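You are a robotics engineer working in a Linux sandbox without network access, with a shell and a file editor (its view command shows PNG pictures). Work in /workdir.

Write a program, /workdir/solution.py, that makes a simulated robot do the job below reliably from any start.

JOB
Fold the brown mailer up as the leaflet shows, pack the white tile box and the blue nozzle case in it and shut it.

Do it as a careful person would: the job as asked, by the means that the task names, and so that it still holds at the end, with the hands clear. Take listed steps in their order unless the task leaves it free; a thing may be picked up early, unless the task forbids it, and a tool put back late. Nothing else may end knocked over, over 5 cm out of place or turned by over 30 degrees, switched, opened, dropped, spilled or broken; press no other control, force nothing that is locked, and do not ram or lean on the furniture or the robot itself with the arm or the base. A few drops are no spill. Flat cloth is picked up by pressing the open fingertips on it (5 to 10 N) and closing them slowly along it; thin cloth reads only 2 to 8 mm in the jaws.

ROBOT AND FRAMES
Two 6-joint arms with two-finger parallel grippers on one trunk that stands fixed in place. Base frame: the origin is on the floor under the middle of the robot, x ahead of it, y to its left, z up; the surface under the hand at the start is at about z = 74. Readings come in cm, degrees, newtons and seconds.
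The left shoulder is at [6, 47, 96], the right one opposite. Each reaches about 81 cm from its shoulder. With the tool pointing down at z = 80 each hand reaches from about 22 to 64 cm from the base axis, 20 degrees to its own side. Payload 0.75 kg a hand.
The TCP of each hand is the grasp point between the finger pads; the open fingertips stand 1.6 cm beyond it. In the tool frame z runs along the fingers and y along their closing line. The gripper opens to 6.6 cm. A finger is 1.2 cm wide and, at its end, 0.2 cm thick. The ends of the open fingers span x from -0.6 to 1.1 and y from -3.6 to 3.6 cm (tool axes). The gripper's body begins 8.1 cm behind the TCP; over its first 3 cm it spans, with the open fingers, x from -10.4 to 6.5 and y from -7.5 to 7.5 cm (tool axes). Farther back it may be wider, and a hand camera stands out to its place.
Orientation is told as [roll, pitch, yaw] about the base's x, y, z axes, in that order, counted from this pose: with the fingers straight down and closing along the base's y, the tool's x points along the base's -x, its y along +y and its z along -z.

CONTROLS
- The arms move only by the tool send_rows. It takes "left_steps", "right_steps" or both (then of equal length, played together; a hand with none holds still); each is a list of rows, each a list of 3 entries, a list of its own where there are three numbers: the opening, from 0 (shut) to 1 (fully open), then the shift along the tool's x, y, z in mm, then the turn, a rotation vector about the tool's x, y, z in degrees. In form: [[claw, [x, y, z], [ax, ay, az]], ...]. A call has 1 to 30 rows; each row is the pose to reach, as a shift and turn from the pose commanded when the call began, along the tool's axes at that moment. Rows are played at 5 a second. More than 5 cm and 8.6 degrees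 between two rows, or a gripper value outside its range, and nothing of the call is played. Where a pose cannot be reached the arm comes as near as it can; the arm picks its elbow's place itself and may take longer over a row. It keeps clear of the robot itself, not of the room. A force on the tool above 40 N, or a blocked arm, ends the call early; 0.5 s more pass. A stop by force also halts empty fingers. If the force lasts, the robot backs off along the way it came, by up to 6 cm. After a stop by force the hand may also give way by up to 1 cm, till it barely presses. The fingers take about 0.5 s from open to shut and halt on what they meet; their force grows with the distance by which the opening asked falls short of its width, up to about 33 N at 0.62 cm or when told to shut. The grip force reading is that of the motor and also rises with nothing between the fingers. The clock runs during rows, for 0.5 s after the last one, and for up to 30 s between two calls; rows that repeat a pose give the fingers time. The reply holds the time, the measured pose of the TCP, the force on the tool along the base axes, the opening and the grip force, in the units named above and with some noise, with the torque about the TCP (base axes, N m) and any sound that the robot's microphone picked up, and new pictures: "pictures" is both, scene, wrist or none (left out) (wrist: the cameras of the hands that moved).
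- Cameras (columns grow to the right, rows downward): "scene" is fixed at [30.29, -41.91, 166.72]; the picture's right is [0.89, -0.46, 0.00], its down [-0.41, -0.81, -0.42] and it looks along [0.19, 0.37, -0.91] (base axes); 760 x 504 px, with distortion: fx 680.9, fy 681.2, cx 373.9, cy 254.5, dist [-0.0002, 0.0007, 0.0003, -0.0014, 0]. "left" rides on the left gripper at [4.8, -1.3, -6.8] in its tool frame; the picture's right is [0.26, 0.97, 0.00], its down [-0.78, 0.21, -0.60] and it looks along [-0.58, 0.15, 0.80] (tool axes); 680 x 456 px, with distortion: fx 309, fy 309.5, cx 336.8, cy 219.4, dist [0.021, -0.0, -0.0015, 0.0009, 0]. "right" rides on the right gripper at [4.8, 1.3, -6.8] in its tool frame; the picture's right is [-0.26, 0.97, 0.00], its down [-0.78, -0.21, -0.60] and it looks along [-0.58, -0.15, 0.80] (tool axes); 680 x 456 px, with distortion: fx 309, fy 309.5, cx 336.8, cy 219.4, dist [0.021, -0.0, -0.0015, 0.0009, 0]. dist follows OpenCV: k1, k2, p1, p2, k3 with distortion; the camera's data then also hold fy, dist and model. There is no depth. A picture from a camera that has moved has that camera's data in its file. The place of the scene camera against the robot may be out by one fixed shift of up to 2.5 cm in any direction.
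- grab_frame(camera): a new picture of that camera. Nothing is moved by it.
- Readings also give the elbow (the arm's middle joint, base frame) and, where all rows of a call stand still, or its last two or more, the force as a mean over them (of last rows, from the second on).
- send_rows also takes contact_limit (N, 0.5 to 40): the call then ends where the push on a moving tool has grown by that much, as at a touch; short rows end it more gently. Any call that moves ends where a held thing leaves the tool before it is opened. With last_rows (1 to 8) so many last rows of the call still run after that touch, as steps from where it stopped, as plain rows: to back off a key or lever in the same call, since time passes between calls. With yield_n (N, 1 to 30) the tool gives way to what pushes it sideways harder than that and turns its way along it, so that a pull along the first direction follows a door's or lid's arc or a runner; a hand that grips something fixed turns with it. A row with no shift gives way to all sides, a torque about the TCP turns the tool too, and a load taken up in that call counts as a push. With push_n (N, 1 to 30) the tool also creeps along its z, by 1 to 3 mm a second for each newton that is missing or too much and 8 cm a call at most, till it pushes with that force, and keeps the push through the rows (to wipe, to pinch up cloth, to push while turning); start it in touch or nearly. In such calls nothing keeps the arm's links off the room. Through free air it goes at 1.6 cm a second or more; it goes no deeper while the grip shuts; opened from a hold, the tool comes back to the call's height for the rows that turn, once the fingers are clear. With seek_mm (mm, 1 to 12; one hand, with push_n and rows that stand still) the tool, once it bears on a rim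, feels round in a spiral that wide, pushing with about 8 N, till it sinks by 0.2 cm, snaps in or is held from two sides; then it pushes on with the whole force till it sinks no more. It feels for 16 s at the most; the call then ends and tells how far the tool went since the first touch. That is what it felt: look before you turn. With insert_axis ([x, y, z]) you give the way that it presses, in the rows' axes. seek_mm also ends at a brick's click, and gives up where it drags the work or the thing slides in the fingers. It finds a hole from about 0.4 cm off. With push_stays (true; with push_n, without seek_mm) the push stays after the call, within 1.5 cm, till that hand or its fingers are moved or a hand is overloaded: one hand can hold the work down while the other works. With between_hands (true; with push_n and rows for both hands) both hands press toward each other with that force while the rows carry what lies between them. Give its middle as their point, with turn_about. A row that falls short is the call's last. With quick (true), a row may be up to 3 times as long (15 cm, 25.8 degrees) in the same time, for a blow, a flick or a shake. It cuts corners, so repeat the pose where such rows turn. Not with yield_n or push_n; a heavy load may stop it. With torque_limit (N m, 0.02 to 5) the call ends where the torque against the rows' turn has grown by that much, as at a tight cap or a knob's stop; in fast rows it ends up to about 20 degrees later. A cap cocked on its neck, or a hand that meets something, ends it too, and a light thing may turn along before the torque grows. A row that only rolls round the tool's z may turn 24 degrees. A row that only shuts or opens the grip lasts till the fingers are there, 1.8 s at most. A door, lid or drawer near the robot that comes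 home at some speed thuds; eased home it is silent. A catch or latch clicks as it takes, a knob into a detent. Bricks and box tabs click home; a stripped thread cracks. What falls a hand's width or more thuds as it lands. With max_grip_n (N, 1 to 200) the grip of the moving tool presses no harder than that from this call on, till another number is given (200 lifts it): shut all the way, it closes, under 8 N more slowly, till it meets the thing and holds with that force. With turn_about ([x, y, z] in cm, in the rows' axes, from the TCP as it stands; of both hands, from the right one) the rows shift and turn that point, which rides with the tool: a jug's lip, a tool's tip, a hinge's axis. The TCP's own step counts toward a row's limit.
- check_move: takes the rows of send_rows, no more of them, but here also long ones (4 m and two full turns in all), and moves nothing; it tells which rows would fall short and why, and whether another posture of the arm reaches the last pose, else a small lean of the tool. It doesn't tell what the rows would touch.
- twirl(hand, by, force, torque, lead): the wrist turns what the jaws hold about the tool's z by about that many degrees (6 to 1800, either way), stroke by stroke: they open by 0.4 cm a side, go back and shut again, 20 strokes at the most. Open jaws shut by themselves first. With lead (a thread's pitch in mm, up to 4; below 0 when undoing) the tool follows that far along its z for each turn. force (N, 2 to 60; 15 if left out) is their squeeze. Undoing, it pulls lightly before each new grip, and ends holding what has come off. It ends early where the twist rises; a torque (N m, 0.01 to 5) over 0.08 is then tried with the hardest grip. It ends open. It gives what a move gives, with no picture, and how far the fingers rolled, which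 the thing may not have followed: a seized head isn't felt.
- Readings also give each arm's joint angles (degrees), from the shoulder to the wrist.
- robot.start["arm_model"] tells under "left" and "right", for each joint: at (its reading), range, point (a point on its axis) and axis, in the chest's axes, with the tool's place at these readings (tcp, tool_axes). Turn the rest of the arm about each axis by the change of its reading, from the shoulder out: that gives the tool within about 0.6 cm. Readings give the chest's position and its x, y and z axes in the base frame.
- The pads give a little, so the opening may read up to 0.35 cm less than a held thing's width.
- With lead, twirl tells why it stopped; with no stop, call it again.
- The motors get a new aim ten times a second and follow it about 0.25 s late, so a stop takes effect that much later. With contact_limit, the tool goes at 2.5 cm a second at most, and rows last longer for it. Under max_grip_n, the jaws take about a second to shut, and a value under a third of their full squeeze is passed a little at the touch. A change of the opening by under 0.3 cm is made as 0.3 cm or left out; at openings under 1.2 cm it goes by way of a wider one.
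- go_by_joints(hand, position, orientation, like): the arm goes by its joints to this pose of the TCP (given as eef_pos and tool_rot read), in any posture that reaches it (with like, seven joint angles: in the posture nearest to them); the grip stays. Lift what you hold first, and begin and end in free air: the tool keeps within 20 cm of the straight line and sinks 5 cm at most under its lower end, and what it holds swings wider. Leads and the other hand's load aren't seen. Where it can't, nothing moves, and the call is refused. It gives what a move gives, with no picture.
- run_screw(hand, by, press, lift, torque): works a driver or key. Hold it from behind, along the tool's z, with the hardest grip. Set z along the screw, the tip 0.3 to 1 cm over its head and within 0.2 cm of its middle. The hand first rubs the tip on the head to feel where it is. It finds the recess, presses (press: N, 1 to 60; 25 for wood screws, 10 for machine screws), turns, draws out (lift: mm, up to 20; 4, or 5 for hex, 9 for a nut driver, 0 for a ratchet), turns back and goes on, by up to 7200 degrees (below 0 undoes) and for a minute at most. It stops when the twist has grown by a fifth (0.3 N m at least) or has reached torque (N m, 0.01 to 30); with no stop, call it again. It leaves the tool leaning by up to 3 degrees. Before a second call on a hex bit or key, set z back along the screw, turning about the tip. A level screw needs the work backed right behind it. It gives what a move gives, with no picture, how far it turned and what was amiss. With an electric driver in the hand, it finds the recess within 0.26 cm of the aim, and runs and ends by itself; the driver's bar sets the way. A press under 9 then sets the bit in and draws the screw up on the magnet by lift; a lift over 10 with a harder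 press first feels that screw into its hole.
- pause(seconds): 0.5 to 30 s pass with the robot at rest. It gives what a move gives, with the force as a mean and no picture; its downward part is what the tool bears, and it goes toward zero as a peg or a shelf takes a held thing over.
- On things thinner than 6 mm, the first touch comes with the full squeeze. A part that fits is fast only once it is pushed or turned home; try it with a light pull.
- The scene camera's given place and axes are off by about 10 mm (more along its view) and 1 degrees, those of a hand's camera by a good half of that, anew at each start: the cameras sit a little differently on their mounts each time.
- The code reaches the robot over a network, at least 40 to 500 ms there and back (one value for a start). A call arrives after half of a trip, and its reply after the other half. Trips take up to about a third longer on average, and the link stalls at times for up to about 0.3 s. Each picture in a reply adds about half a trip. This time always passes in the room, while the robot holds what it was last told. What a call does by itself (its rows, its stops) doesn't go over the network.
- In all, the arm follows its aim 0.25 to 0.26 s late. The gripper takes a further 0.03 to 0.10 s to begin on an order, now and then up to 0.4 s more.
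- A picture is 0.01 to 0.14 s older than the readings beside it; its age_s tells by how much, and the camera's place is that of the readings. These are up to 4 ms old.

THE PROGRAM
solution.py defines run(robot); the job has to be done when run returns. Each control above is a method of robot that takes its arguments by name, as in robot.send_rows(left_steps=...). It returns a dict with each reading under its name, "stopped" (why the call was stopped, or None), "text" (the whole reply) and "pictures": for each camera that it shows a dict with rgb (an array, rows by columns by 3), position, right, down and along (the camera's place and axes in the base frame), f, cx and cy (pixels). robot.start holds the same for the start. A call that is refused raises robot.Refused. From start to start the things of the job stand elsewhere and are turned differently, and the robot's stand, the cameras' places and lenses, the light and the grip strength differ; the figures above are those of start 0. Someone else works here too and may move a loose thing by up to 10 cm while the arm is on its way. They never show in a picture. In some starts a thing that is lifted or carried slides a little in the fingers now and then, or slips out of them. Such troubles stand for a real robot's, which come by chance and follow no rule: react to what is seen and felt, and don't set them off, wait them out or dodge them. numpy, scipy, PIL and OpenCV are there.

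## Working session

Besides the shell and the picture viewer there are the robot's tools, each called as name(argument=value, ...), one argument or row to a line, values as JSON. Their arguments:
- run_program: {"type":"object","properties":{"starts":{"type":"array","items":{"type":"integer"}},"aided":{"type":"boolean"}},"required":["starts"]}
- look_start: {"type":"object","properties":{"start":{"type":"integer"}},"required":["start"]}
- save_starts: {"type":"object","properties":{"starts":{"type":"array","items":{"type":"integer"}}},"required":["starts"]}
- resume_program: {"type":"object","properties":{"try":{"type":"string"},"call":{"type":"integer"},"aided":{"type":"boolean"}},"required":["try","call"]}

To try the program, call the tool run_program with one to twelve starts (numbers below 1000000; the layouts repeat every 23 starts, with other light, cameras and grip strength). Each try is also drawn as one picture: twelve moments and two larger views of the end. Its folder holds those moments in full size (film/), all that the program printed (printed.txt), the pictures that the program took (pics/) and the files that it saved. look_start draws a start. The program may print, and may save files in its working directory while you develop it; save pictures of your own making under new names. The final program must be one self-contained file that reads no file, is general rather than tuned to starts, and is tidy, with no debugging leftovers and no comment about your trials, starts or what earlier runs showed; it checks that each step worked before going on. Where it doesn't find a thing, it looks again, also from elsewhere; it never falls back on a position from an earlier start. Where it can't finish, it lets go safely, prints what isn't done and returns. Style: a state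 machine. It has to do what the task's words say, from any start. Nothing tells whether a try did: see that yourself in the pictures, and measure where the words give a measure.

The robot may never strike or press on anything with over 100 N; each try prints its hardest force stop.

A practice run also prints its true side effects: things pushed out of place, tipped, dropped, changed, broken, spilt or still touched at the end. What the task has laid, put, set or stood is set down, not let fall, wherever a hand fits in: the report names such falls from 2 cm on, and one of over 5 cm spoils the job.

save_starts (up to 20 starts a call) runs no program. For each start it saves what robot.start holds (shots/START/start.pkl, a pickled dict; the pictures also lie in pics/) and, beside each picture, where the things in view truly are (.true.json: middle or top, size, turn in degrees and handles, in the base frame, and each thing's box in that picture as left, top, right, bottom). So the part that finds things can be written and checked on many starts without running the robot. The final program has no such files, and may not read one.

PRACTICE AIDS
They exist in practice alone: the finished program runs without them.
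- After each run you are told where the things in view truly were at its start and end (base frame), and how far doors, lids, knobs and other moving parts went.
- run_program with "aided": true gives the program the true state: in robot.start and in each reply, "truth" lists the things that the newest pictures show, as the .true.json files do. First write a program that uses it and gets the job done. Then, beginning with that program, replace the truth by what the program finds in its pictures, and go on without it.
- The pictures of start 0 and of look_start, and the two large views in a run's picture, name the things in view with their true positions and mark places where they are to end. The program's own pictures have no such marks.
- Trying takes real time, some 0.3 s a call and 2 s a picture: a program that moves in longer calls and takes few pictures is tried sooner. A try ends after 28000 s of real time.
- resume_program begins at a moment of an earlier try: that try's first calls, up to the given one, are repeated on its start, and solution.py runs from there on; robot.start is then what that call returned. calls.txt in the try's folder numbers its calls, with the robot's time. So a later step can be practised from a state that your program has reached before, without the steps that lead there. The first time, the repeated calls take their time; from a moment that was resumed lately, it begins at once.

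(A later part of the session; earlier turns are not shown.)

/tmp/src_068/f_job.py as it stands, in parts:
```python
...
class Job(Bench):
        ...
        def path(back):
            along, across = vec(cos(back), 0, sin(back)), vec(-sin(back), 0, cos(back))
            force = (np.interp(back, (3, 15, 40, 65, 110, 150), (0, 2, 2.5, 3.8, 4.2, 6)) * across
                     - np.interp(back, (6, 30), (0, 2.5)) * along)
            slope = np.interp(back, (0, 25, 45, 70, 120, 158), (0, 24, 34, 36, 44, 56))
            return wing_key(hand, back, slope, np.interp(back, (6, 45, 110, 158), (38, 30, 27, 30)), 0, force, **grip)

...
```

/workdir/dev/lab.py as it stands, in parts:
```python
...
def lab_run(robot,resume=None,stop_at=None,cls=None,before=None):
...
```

View /tmp/a.png

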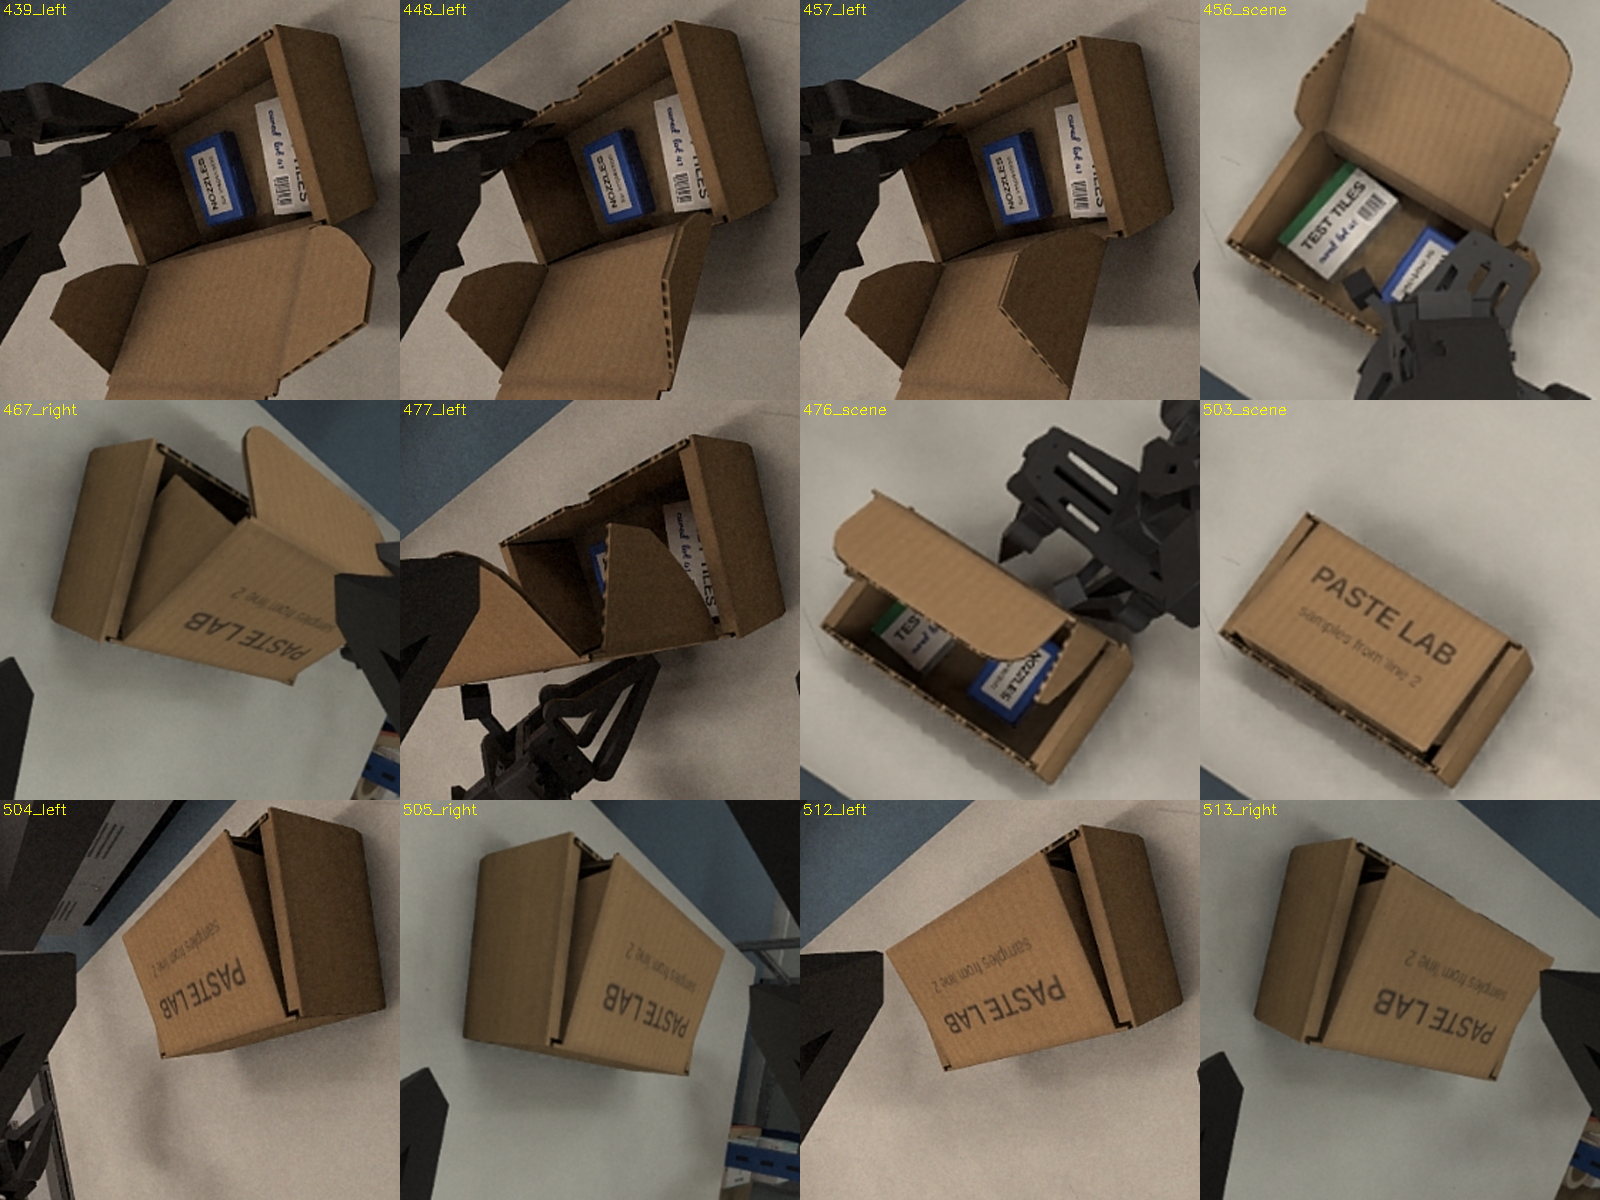

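```bash
cd /workdir && python3 - <<'E'
import cv2,numpy as np
d='runs/069_start119/pics/'
ims=[cv2.resize(cv2.imread(d+n+'.png'),None,fx=1.2,fy=1.2,interpolation=cv2.INTER_CUBIC) for n in ('457_left','477_left','588_left','589_right')]
cv2.imwrite('/tmp/a.png',np.vstack([np.hstack(ims[:2]),np.hstack(ims[2:])]))
E
cat src/d_cameras.py | head -60; cat dev/lab.py
```

```text
# ------------------------------------------------------------------ things

Thing = namedtuple("Thing", "name length width height")
Place = namedtuple("Place", "p yaw")
TILES, NOZZLES = Thing("tile box", 7, 4.5, 1.7), Thing("nozzle case", 6, 4, 1.8)


def find_thing(thing, view, middle, reach, base):
    """Places within reach of a point where the thing is seen lying at this height, nearest first.

    The tile box is known by the green stripe beside its print, the nozzle case by its label in a blue frame."""
    step = .1 if reach > 15 else .05
    plane = grid(middle, reach + 4, step, base + thing.height)
    if thing is TILES:
        mark, size = view.at(view.green, plane) > .14, (7, .87)
    else:
        mark, size = view.at(view.brown, plane) < -1.1, (4.85, 2.85)
    outlines, nesting = cv2.findContours(mark.astype(np.uint8), cv2.RETR_CCOMP, cv2.CHAIN_APPROX_SIMPLE)
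    places = []
    for i, outline in enumerate(outlines):
        a, b, c, _ = plane[0, 0] * [1, 1, 0] + np.c_[cv2.boxPoints(cv2.minAreaRect(outline))[:, ::-1] * step, [0] * 4]
        long, short = sorted((b - a, c - b), key=norm, reverse=True)
        is_hole, filled = nesting[0, i, 3] >= 0, cv2.contourArea(outline) * step ** 2 > .6 * size[0] * size[1]
        off_size = max(abs(norm(long) - size[0]), abs(norm(short) - size[1]))
        if is_hole != (thing is NOZZLES) or not filled or off_size > .6:
            continue
        p, along = (a + c) / 2 + base * EZ, unit(long)
        if thing is TILES:
            across = np.cross(EZ, along)
            band = p + thing.height * EZ + np.linspace(-2.8, 2.8, 57)[:, None, None] * along
            ink = [np.abs(np.diff(view.at(view.light, band + np.linspace(.9, 3.3, 13)[:, None] * s * across), axis=0))
                   for s in (1, -1)]
            left, right = map(np.median, ink)
            if max(left, right) < 2 * min(left, right):
                continue
            p = p + across * (thing.width - size[1]) / 2 * np.sign(left - right)
        if norm((p - middle)[:2]) < reach:
            places.append(Place(p, heading(along)))
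    return sorted(places, key=lambda place: norm(place.p - middle))


# ----------------------------------------------------------------- cameras

# A camera's pose as it follows from the flat blank, had that lain exactly where it was thought to lie.
Sighting = namedtuple("Sighting", "camera joints blank position axes weight")
ARM_DOUBT = np.r_[[1.5] * 3, [2.5] * 3, [.6] * 3, [.7] * 3, [.5] * 3, [.7] * 3]
SCENE_DOUBT = vec(1.3, 1.3, 1.8, 1, 1, 1)


def camera_pose(picture):
    axes = np.stack([picture[name] for name in ("right", "down", "along")], 1)
    return np.array(picture["position"], float), Rotation.from_matrix(axes).as_matrix()


class Cameras:
    """Takes views, and calibrates cameras and arms against the flat blank."""

    def __init__(self, rig):
"""development harness round the program in src/"""
import resource,sys,os,glob,pickle,builtins,copy,types,time,traceback
import numpy as np
np.set_printoptions(precision=2,suppress=True,linewidth=200)
sys.path.insert(0,'/workdir/dev')
for _f in sorted(glob.glob(os.environ.get('SRC','/workdir/src')+'/*.py')): exec(compile(open(_f).read(),_f,'exec'),globals())
_out=None; DRY=False
def print(*a):
    global _out
    if DRY: return builtins.print(*a)
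    _out=_out or open('out.txt','w'); builtins.print(*a,file=_out,flush=True)
SHORT={'front':'F','back':'B','lid':'L','tuck':'T'}
for _s in SIDE:
    for _n,_k in(('front ear','FE'),('back ear','BE'),('wing','W'),('outer','O'),('top','P'),('inner','I')): SHORT[f'{_s} {_n}']=_s[0]+_k
TRUE={'front wall':'front','back wall':'back','lid':'lid','tuck flap':'tuck'}
for _s in SIDE:
    for _n,_k in(('front ear','front ear'),('back ear','back ear'),('lid wing','wing'),('outer wall','outer'),('wall top','top'),('inner wall','inner')): TRUE[f'{_s} {_n}']=f'{_s} {_k}'
NAMES={TILES:'white tile box',NOZZLES:'blue nozzle case'}
class Stop(BaseException): pass
def where(depth=2):
    f=sys._getframe(depth); o=[]
    while f and len(o)<2:
        if f.f_code.co_filename.endswith(('e_bench.py','f_job.py')) and f.f_code.co_name not in('<lambda>','run'): o.append(f'{f.f_code.co_name}:{f.f_lineno}')
        f=f.f_back
    return '<'.join(o)
class LabCameras(Cameras):
    def view(s,camera):
        v=super().view(camera); g=s.rig; v.number=g.pictures; g.pictures+=1; return v
    def sight(s,view):
        ok=super().sight(view); g=s.rig
        g.records.append(dict(kind='sight',n=g.n,ok=ok,views=[meta(view)],blank=s.blanks[-1],truth=g.T.get('brown mailer')))
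        if not ok: print(f'   sight {view.camera} pic{view.number} REJECTED')
        return ok
    def calibrate(s):
        m=super().calibrate(); g=s.rig
        print('   calibrated',len(s.sightings),g.pose_error(m))
        for h,a in g.arms.items(): print('    ',h,a.errors)
        print('     scene',s.scene_errors); return m
def meta(v): return dict(number=v.number,camera=v.camera,position=v.position,axes=v.axes,play=v.play,joints=v.joints)
class LabJob(Job):
    stop_at=None; verbose=True
    def __init__(s,robot):
        s.n=0; s.pictures=0; s.A={}; s.T={}; s.last=dict(robot.start); s.last.pop('pictures',None); s.records=[]; s.fresh=set()
        super().__init__(robot); s.cameras.__class__=LabCameras; s.note(robot.start)
    def note(s,r):
        for t in r.get('truth',[]):
            s.T[t['name']]=t; n=t['name'].replace('brown mailer ','')
            if 'now' in t: s.A[TRUE.get(n,n)]=t['now']; s.fresh.add(TRUE.get(n,n))
    def call(s,control,**k):
        if os.path.exists('/workdir/dev/deadline') and time.time()>float(open('/workdir/dev/deadline').read()): print('WALL CLOCK'); raise Stop()
        s.n+=1
        r=super().call(control,**k); s.last.update({k:v for k,v in r.items() if k not in('pictures','truth')})
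        if control!='grab_frame': s.fresh=set()
        s.note(r)
        ex=[l for l in r.get('text','').split('\n') if l and not l.startswith(('time','left_','right_','chest','left joints','right joints','stops so far'))]
        if ex and control!='grab_frame': print('  !!',s.n,ex)
        if control=='send_rows' and s.verbose: s.show(where(),*[h for h in SIDE if h+'_steps' in k])
        return r
    def angles_text(s): return ' '.join(f"{SHORT.get(k,k)}={v:.0f}{'' if k in s.fresh else '?'}" for k,v in s.A.items() if abs(v)>1.5 and not(s.mailer and s.mailer.doubt.get(k,1)<.1 and abs(v-s.mailer[k])<6))
    def show(s,tag='',*hands):
        o=f" #{s.n} {s.last.get('time'):.0f}s {tag}"
        for h in hands: o+=f" |{h[0]}{s.at(h).round(1)} d{-s.lag(h).round(1)} F{(s.axes.T@s.last[h+'_contact_force']).round(0).astype(int)} w{s.last[h+'_gripper_width']}"
        m=s.T.get('brown mailer')
        if m and s.mailer: o+=' |'+s.pose_error(s.mailer)
        print(o,s.angles_text())
    def pose_error(s,m):
        t=s.T.get('brown mailer')
        if not t: return f'at {m.origin[:2]} {m.yaw:.1f}'
        return f"err{(m.origin[:2]-t['centre'][:2]).round(1)} {wrap(m.yaw-t['yaw']-90):.0f}"+(f" tilt{t['tilt']}" if t['tilt'] else '')
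    def look(s,*hands,**k):
        known=copy.deepcopy(s.mailer); views=[]; real=s.cameras.view
        def spy(c): views.append(real(c)); return views[-1]
        s.cameras.view=spy; t0=time.process_time()
        try: return super().look(*hands,**k)
        finally:
            del s.cameras.view; m=s.mailer; dt=time.process_time()-t0
            s.records.append(dict(kind='look',n=s.n,state=s.state.name,where=where(),known=known,views=[meta(v) for v in views],k=k,seen=copy.deepcopy(m),A={c:s.A[c] for c in s.fresh},truth=s.T.get('brown mailer'),keys={h:(s.arms[h].tip(s.arms[h].measured),s.arms[h].width) for h in SIDE}))
            o=[]
            for c in CREASES:
                if m.doubt[c]>.1 or abs(s.A.get(c,m[c])-m[c])>6:
                    tr=f'/{s.A[c]:.0f}' if c in s.fresh else ''
                    o.append(f"{SHORT[c]}={m[c]:.0f}{tr}"+('!' if tr and abs(s.A[c]-m[c])>6 else ''))
            print(f"LOOK #{s.n} p{views[0].number if views else ''} {where()} {''.join(h[0] for h in hands)} {s.pose_error(m)} mis{[round(m.misfit(v)) for v in views]} {' '.join(o)} ({dt:.1f}s)")
    def spot_thing(s,thing,cameras,middle,reach,*a):
        n0=s.pictures; p=super().spot_thing(thing,cameras,middle,reach,*a); t=s.T.get(NAMES[thing])
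        print(f"SPOT #{s.n} p{n0}-{s.pictures-1} {where()} {thing.name}",'NONE' if not p else f"{p.p} {p.yaw:.0f}"+(f" err{(p.p[:2]-t['centre'][:2]).round(2)} {wrap(p.yaw-t['yaw'],180):.0f}" if t else ''))
        return p
    def find(s,*things):
        n0=s.pictures
        try: return super().find(*things)
        finally:
            for thing in things:
                p=s.places[thing]; t=s.T.get(NAMES[thing])
                print(f"FIND #{s.n} p{n0}-{s.pictures-1} {thing.name}",'NONE' if not p else f"{p.p} {p.yaw:.0f}"+(f" err{(p.p[:2]-t['centre'][:2]).round(2)} {wrap(p.yaw-t['yaw'],180):.0f}" if t else ''))
    def choose_workplace(s):
        w=super().choose_workplace(); print('   workplace',w.origin); return w
    def steps(s):
        def wrapped(state,f):
            def g():
                s.checkpoint()
                if s.stop_at==state.name: raise Stop()
                print(f"== {state.name} #{s.n} {s.last.get('time'):.0f}s {time.strftime('%H:%M')}",s.angles_text())
                try: return f()
                except Trouble as e:
                    print('TROUBLE',e,'at',[f'{x.name}:{x.lineno}' for x in traceback.extract_tb(e.__traceback__) if '/src' in x.filename][-5:]); raise
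            return g
        return {k:wrapped(k,f) for k,f in super().steps().items()}
    def checkpoint(s):
        if DRY: return
        keep={k:s.__dict__.pop(k) for k in('robot','records')}
        pickle.dump(s,open(f'ck_{s.n}_{s.state.name}.pkl','wb')); s.__dict__.update(keep)
        pickle.dump(s.records,open('records.pkl','wb'))
def lab_run(robot,resume=None,stop_at=None,cls=None,before=None):
    if resume:
        g=pickle.load(open(glob.glob(f'/workdir/runs/{resume[0]}/ck_{resume[1]}_*.pkl')[0],'rb')); g.robot=robot; g.records=[]; g.pictures=0
        if cls: g.__class__=cls
    else: g=(cls or LabJob)(robot)
    g.stop_at=stop_at
    try:
        if before: before(g)
        g.run()
    except Stop: pass
    finally:
        print(f"== END #{g.n} {g.last.get('time')}s {g.state.name} tries",{k.name:v for k,v in g.attempts.items() if v>1},g.angles_text(),f'cpu {time.process_time():.0f} rss {resource.getrusage(0).ru_maxrss//1024}',time.strftime('%H:%M'))
        g.checkpoint()
def load_view(run,m):
    import json
    f=[x for x in sorted(glob.glob(f'/workdir/runs/{run}/pics/*.png')) if not os.path.basename(x).startswith('000')][m['number']]
    assert m['camera'] in f,(f,m)
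    c=json.load(open(f[:-3]+'json')); c['rgb']=cv2.imread(f)[...,::-1].copy()
    v=View(c,m['position'],m['axes'],m['play']); v.camera,v.joints,v.number,v.file,v.rgb=m['camera'],m['joints'],m['number'],f,c['rgb']; return v
def auto_resume(robot,*cands,**k):
    """pick the checkpoint whose pose matches robot.start"""
    def d(c):
        g=pickle.load(open(glob.glob(f'/workdir/runs/{c[0]}/ck_{c[1]}_*.pkl')[0],'rb'))
        return sum(norm(np.array(g.last[h+'_eef_pos'])-robot.start[h+'_eef_pos']) for h in SIDE)+abs(g.last['time']-robot.start['time'])/10
    lab_run(robot,resume=min(cands,key=d),**k)
```

View /tmp/a.png

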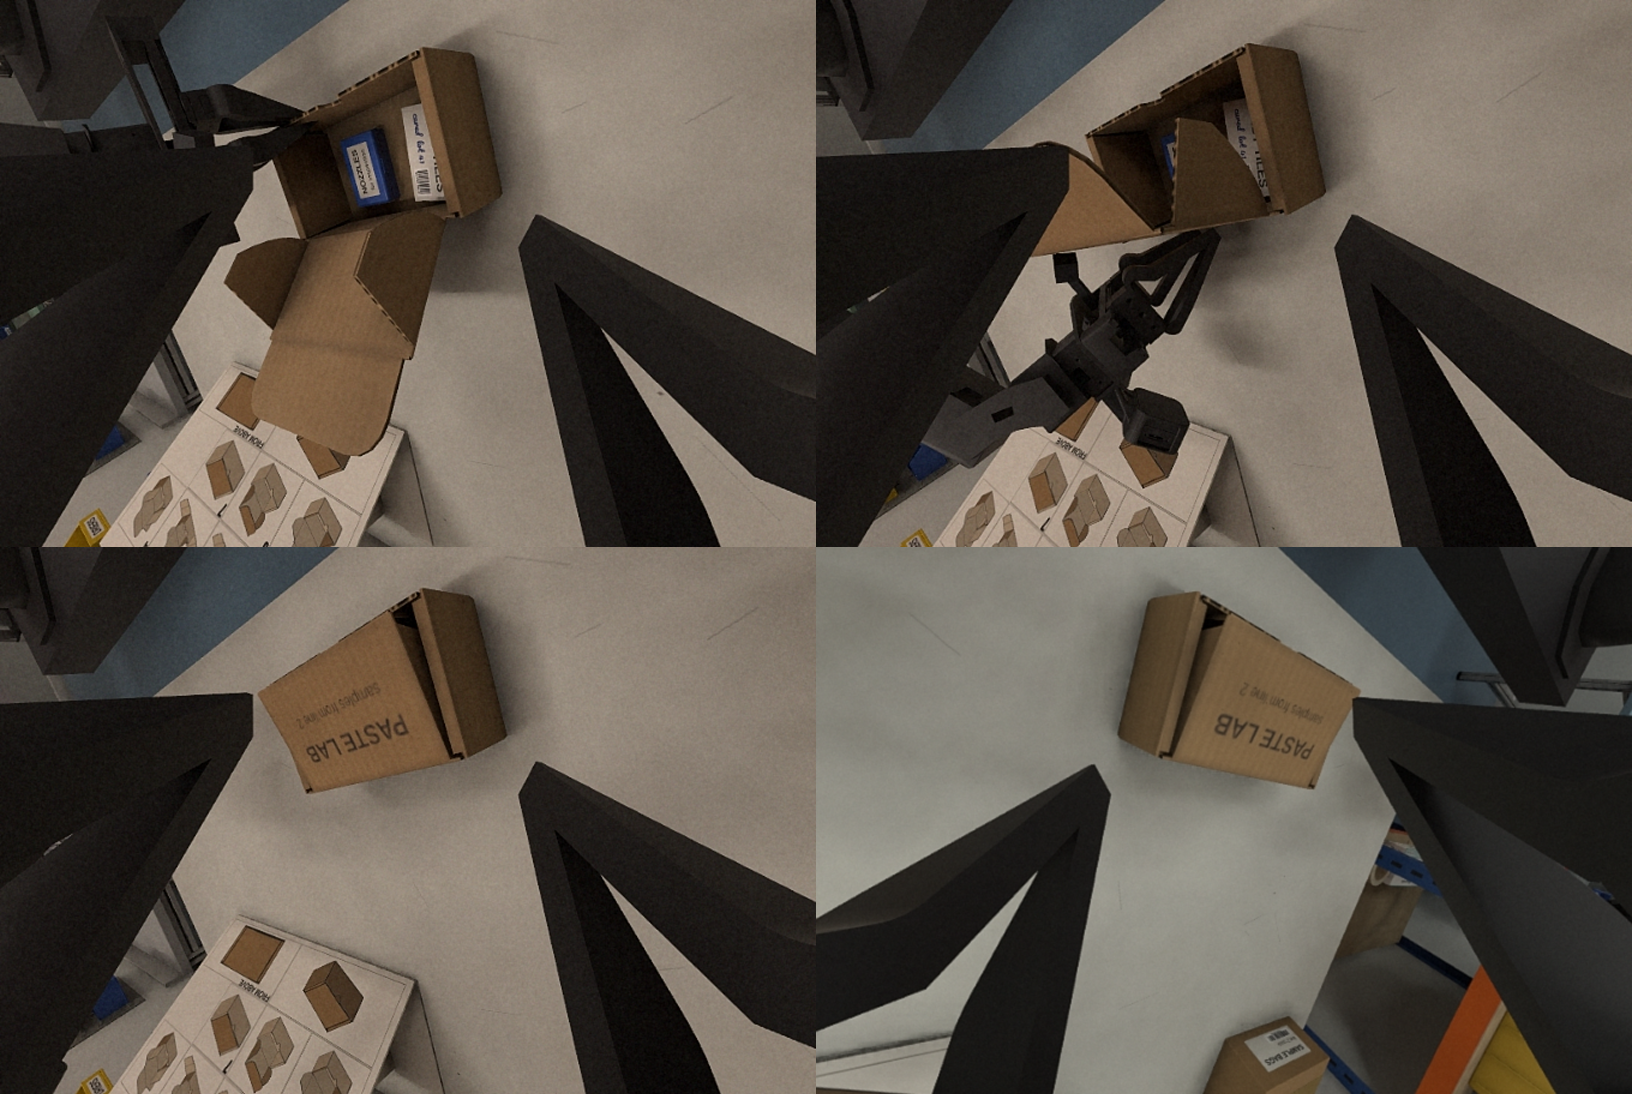

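```bash
cd /workdir && cp solution.py /tmp/final_068.py && cat > solution.py <<'E'
import sys; sys.path.insert(0,'/workdir/dev')
from lab import *
def run(robot): lab_run(robot)
E
sed -n 425,470p runs/069_start119/calls.txt | tr '\n' ';'; cat runs/069_start113/printed.txt; cat runs/069_start117/printed.txt
```

```text
425 736.1 s grab_frame;426 742.6 s send_rows;427 745.2 s send_rows;428 746.8 s send_rows;429 751.0 s send_rows;430 753.0 s send_rows;431 755.0 s send_rows;432 759.3 s send_rows;433 764.7 s send_rows;434 765.0 s grab_frame;435 765.4 s grab_frame;436 767.5 s send_rows;437 767.8 s grab_frame;438 769.5 s send_rows;439 770.9 s send_rows;440 772.5 s send_rows;441 776.1 s send_rows;442 777.8 s send_rows;443 780.8 s send_rows;444 781.1 s grab_frame;445 781.5 s grab_frame;446 787.1 s send_rows;447 788.3 s send_rows;448 789.5 s send_rows;449 792.3 s send_rows;450 794.4 s send_rows;451 796.4 s send_rows;452 798.2 s send_rows;453 799.7 s send_rows;454 801.3 s send_rows;455 802.7 s send_rows;456 804.1 s send_rows;457 805.5 s send_rows;458 806.8 s send_rows;459 808.2 s send_rows;460 809.4 s send_rows;461 810.9 s send_rows;462 813.1 s send_rows;463 814.6 s send_rows;464 816.2 s send_rows;465 817.6 s send_rows;466 819.0 s send_rows;467 820.1 s send_rows;468 822.1 s send_rows;469 826.7 s send_rows;470 827.0 s grab_frame;Could not fold the back wall up: the fingers missed the card.
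Could not fold the back wall up: the fingers missed the card.
Could not fold the back wall up: the fingers missed the card.
Could not fold the back wall up: a move was cut short (stopped in row 2 (right hand): the force on the tool passed its limit at 40 N (the readings are from after the stop); the commanded pose is now the measured one).
Could not fold the left ears in: an ear still stands out.
Could not fold the left ears in: an ear still stands out.
Could not fold the left ears in: an ear still stands out.
Could not fold the left ears in: an ear still stands out.
Could not fold the left ears in: an ear still stands out.
Not done: fold the left ears in; fold and lock the left side wall; set the back wall upright; fold and lock the right side wall; press both side walls home; pack the tile box; pack the nozzle case; bend the lid's right wing; bend the lid's left wing; bend the tuck flap; shut the lid.
Could not fold the back wall up: the fingers missed the card.
The mailer is folded, packed and shut.
```

run_program(
  starts=[119,113],
  aided=true,
)

```text
start 119: the program ran to its end; ended at 800 s after 451 calls; force stops 0; side effects: none; picture: runs/070_start119/film.png
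truly, at the start (base frame, cm): brown mailer middle [38.1, -17.0, 74.1], turned -98.0 degrees; white tile box middle [50.1, 10.6, 74.8], turned -98.0 degrees; brown mailer inside top [38.5, -17.1, 74.3], turned -98.0 degrees; blue nozzle case middle [51.2, -37.6, 74.9], turned -77.0 degrees; brown mailer right inner wall middle [35.5, -34.9, 74.1], turned to -0.0 degrees (shut 90.0, open 0.0); brown mailer right wall top middle [35.9, -31.6, 74.1], turned to -0.0 degrees (shut 90.0, open 0.0); brown mailer right outer wall middle [36.4, -28.3, 74.1], turned to -0.0 degrees (shut 90.0, open 0.0); brown mailer right back ear middle [44.1, -28.0, 74.1], turned to 0.0 degrees (shut 90.0, open 0.0); brown mailer left inner wall middle [40.8, 0.9, 74.1], turned to -0.0 degrees (shut 90.0, open 0.0); brown mailer left wall top middle [40.3, -2.4, 74.1], turned to -0.0 degrees (shut 90.0, open 0.0); brown mailer left front ear middle [32.2, -6.0, 74.1], turned to -0.0 degrees (shut 90.0, open 0.0); brown mailer left outer wall middle [39.8, -5.7, 74.1], turned to -0.0 degrees (shut 90.0, open 0.0); brown mailer right lid wing middle [51.8, -28.6, 74.1], turned to 0.0 degrees (shut 90.0, open 0.0); brown mailer right front ear middle [29.2, -25.8, 74.1], turned to -0.0 degrees (shut 90.0, open 0.0); brown mailer left back ear middle [47.1, -8.2, 74.1], turned to 0.0 degrees (shut 90.0, open 0.0); brown mailer back wall middle [45.8, -18.2, 74.1], turned to -0.0 degrees (shut 90.0, open 0.0)
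truly, at the end (base frame, cm): brown mailer right wall top middle [36.6, -8.0, 80.3], turned to 90.3 degrees (shut 90.0, open 0.0); brown mailer left wall top middle [36.4, 8.0, 80.3], turned to 81.8 degrees (shut 90.0, open 0.0); brown mailer right outer wall middle [36.6, -8.3, 77.2], turned to 89.5 degrees (shut 90.0, open 0.0); brown mailer left outer wall middle [36.4, 8.4, 77.2], turned to 89.6 degrees (shut 90.0, open 0.0); brown mailer right lid wing middle [36.8, -7.2, 77.8], turned to 90.1 degrees (shut 90.0, open 0.0); brown mailer right inner wall middle [36.6, -7.6, 77.3], turned to 89.0 degrees (shut 90.0, open 0.0); brown mailer left inner wall middle [36.4, 7.7, 77.4], turned to 97.5 degrees (shut 90.0, open 0.0); brown mailer left lid wing middle [36.6, 7.1, 77.8], turned to 92.8 degrees (shut 90.0, open 0.0); brown mailer lid middle [36.5, 0.0, 80.0], turned to 91.5 degrees (shut 90.0, open 0.0); brown mailer front wall middle [31.8, -0.1, 77.2], turned to 89.2 degrees (shut 90.0, open 0.0); brown mailer tuck flap middle [32.1, 0.0, 77.1], turned to 88.1 degrees (shut 90.0, open 0.0); brown mailer back wall middle [41.1, 0.1, 77.2], turned to 91.3 degrees (shut 90.0, open 0.0)
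truly, parts that move: brown mailer right inner wall turns from 90 (shut) to 0 (open) degrees: -0 at the start, -0 to 119 on the way, 89 at the end; brown mailer right wall top turns from 90 (shut) to 0 (open) degrees: -0 at the start, -0 to 98.9 on the way, 90.3 at the end; brown mailer right outer wall turns from 90 (shut) to 0 (open) degrees: -0 at the start, -0 to 90.4 on the way, 89.5 at the end; brown mailer right back ear turns from 90 (shut) to 0 (open) degrees: 0 at the start, -17.4 to 172 on the way, 89.4 at the end; brown mailer left inner wall turns from 90 (shut) to 0 (open) degrees: -0 at the start, -0 to 118.3 on the way, 97.5 at the end; brown mailer left wall top turns from 90 (shut) to 0 (open) degrees: -0 at the start, -0 to 99.9 on the way, 81.8 at the end; brown mailer left front ear turns from 90 (shut) to 0 (open) degrees: -0 at the start, -0.7 to 172 on the way, 89.4 at the end; brown mailer left outer wall turns from 90 (shut) to 0 (open) degrees: -0 at the start, -0 to 90.5 on the way, 89.6 at the end

start 113: the program ran to its end; ended at 772 s after 475 calls; force stops 0; side effects: none; picture: runs/070_start113/film.png
truly, at the start (base frame, cm): brown mailer middle [38.8, -25.5, 74.1], turned -75.0 degrees; white tile box middle [54.4, 12.9, 74.8], turned -83.0 degrees; brown mailer inside top [39.2, -25.4, 74.3], turned -75.0 degrees; blue nozzle case middle [50.3, -38.6, 74.9], turned -85.0 degrees; brown mailer left inner wall middle [34.2, -8.0, 74.1], turned to -0.0 degrees (shut 90.0, open 0.0); brown mailer left wall top middle [35.1, -11.2, 74.1], turned to -0.0 degrees (shut 90.0, open 0.0); brown mailer right front ear middle [34.1, -37.1, 74.1], turned to -0.0 degrees (shut 90.0, open 0.0); brown mailer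 front wall middle [31.4, -27.5, 74.1], turned to 0.0 degrees (shut 90.0, open 0.0); brown mailer left outer wall middle [35.9, -14.5, 74.1], turned to -0.0 degrees (shut 90.0, open 0.0); brown mailer right outer wall middle [41.7, -36.6, 74.1], turned to -0.0 degrees (shut 90.0, open 0.0); brown mailer left front ear middle [29.0, -17.8, 74.1], turned to -0.0 degrees (shut 90.0, open 0.0); brown mailer right wall top middle [42.6, -39.8, 74.1], turned to -0.0 degrees (shut 90.0, open 0.0); brown mailer right inner wall middle [43.4, -43.0, 74.1], turned to -0.0 degrees (shut 90.0, open 0.0); brown mailer left back ear middle [43.6, -13.9, 74.1], turned to 0.0 degrees (shut 90.0, open 0.0); brown mailer right back ear middle [48.7, -33.3, 74.1], turned to 0.0 degrees (shut 90.0, open 0.0); brown mailer back wall middle [46.3, -23.6, 74.1], turned to -0.0 degrees (shut 90.0, open 0.0)
truly, at the end (base frame, cm): brown mailer middle [36.6, -0.8, 74.2], turned -89.0 degrees; white tile box middle [54.4, 32.7, 74.8], turned -29.0 degrees; brown mailer inside top [37.0, -0.8, 74.3], turned -89.0 degrees; blue nozzle case middle [55.0, -39.7, 74.9], turned -155.0 degrees; brown mailer right inner wall middle [36.8, -18.9, 74.2], turned to 0.3 degrees (shut 90.0, open 0.0); brown mailer left inner wall middle [36.4, 17.2, 74.2], turned to -0.0 degrees (shut 90.0, open 0.0); brown mailer right wall top middle [36.7, -15.6, 74.2], turned to 0.6 degrees (shut 90.0, open 0.0); brown mailer right front ear middle [33.3, -9.1, 77.4], turned to 83.3 degrees (shut 90.0, open 0.0); brown mailer left wall top middle [36.4, 14.0, 74.2], turned to 0.0 degrees (shut 90.0, open 0.0); brown mailer left front ear middle [31.1, 9.1, 77.0], turned to -1.3 degrees (shut 90.0, open 0.0); brown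 mailer right outer wall middle [36.7, -12.2, 74.2], turned to 0.1 degrees (shut 90.0, open 0.0); brown mailer right back ear middle [40.5, -9.7, 77.4], turned to 61.6 degrees (shut 90.0, open 0.0); brown mailer right lid wing middle [47.1, -10.1, 81.8], turned to -0.5 degrees (shut 90.0, open 0.0); brown mailer left lid wing middle [46.7, 8.6, 82.3], turned to 15.2 degrees (shut 90.0, open 0.0); brown mailer left outer wall middle [36.4, 10.6, 74.2], turned to -0.0 degrees (shut 90.0, open 0.0); brown mailer left back ear middle [42.8, 9.0, 76.7], turned to -26.2 degrees (shut 90.0, open 0.0)
truly, parts that move: brown mailer left inner wall turns from 90 (shut) to 0 (open) degrees: -0 at the start, -0.1 to -0 on the way, -0 at the end; brown mailer left wall top turns from 90 (shut) to 0 (open) degrees: -0 at the start, -0.1 to 0.2 on the way, 0 at the end; brown mailer right front ear turns from 90 (shut) to 0 (open) degrees: -0 at the start, -1.9 to 172 on the way, 83.3 at the end; brown mailer front wall turns from 90 (shut) to 0 (open) degrees: 0 at the start, 0 to 136 on the way, 76.5 at the end; brown mailer left outer wall turns from 90 (shut) to 0 (open) degrees: -0 at the start, -0 to 0.8 on the way, -0 at the end; brown mailer right outer wall turns from 90 (shut) to 0 (open) degrees: -0 at the start, -0 to 3.4 on the way, 0.1 at the end; brown mailer left front ear turns from 90 (shut) to 0 (open) degrees: -0 at the start, -1.8 to -0 on the way, -1.3 at the end; brown mailer right wall top turns from 90 (shut) to 0 (open) degrees: -0 at the start, -0.1 to 4.4 on the way, 0.6 at the end
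```

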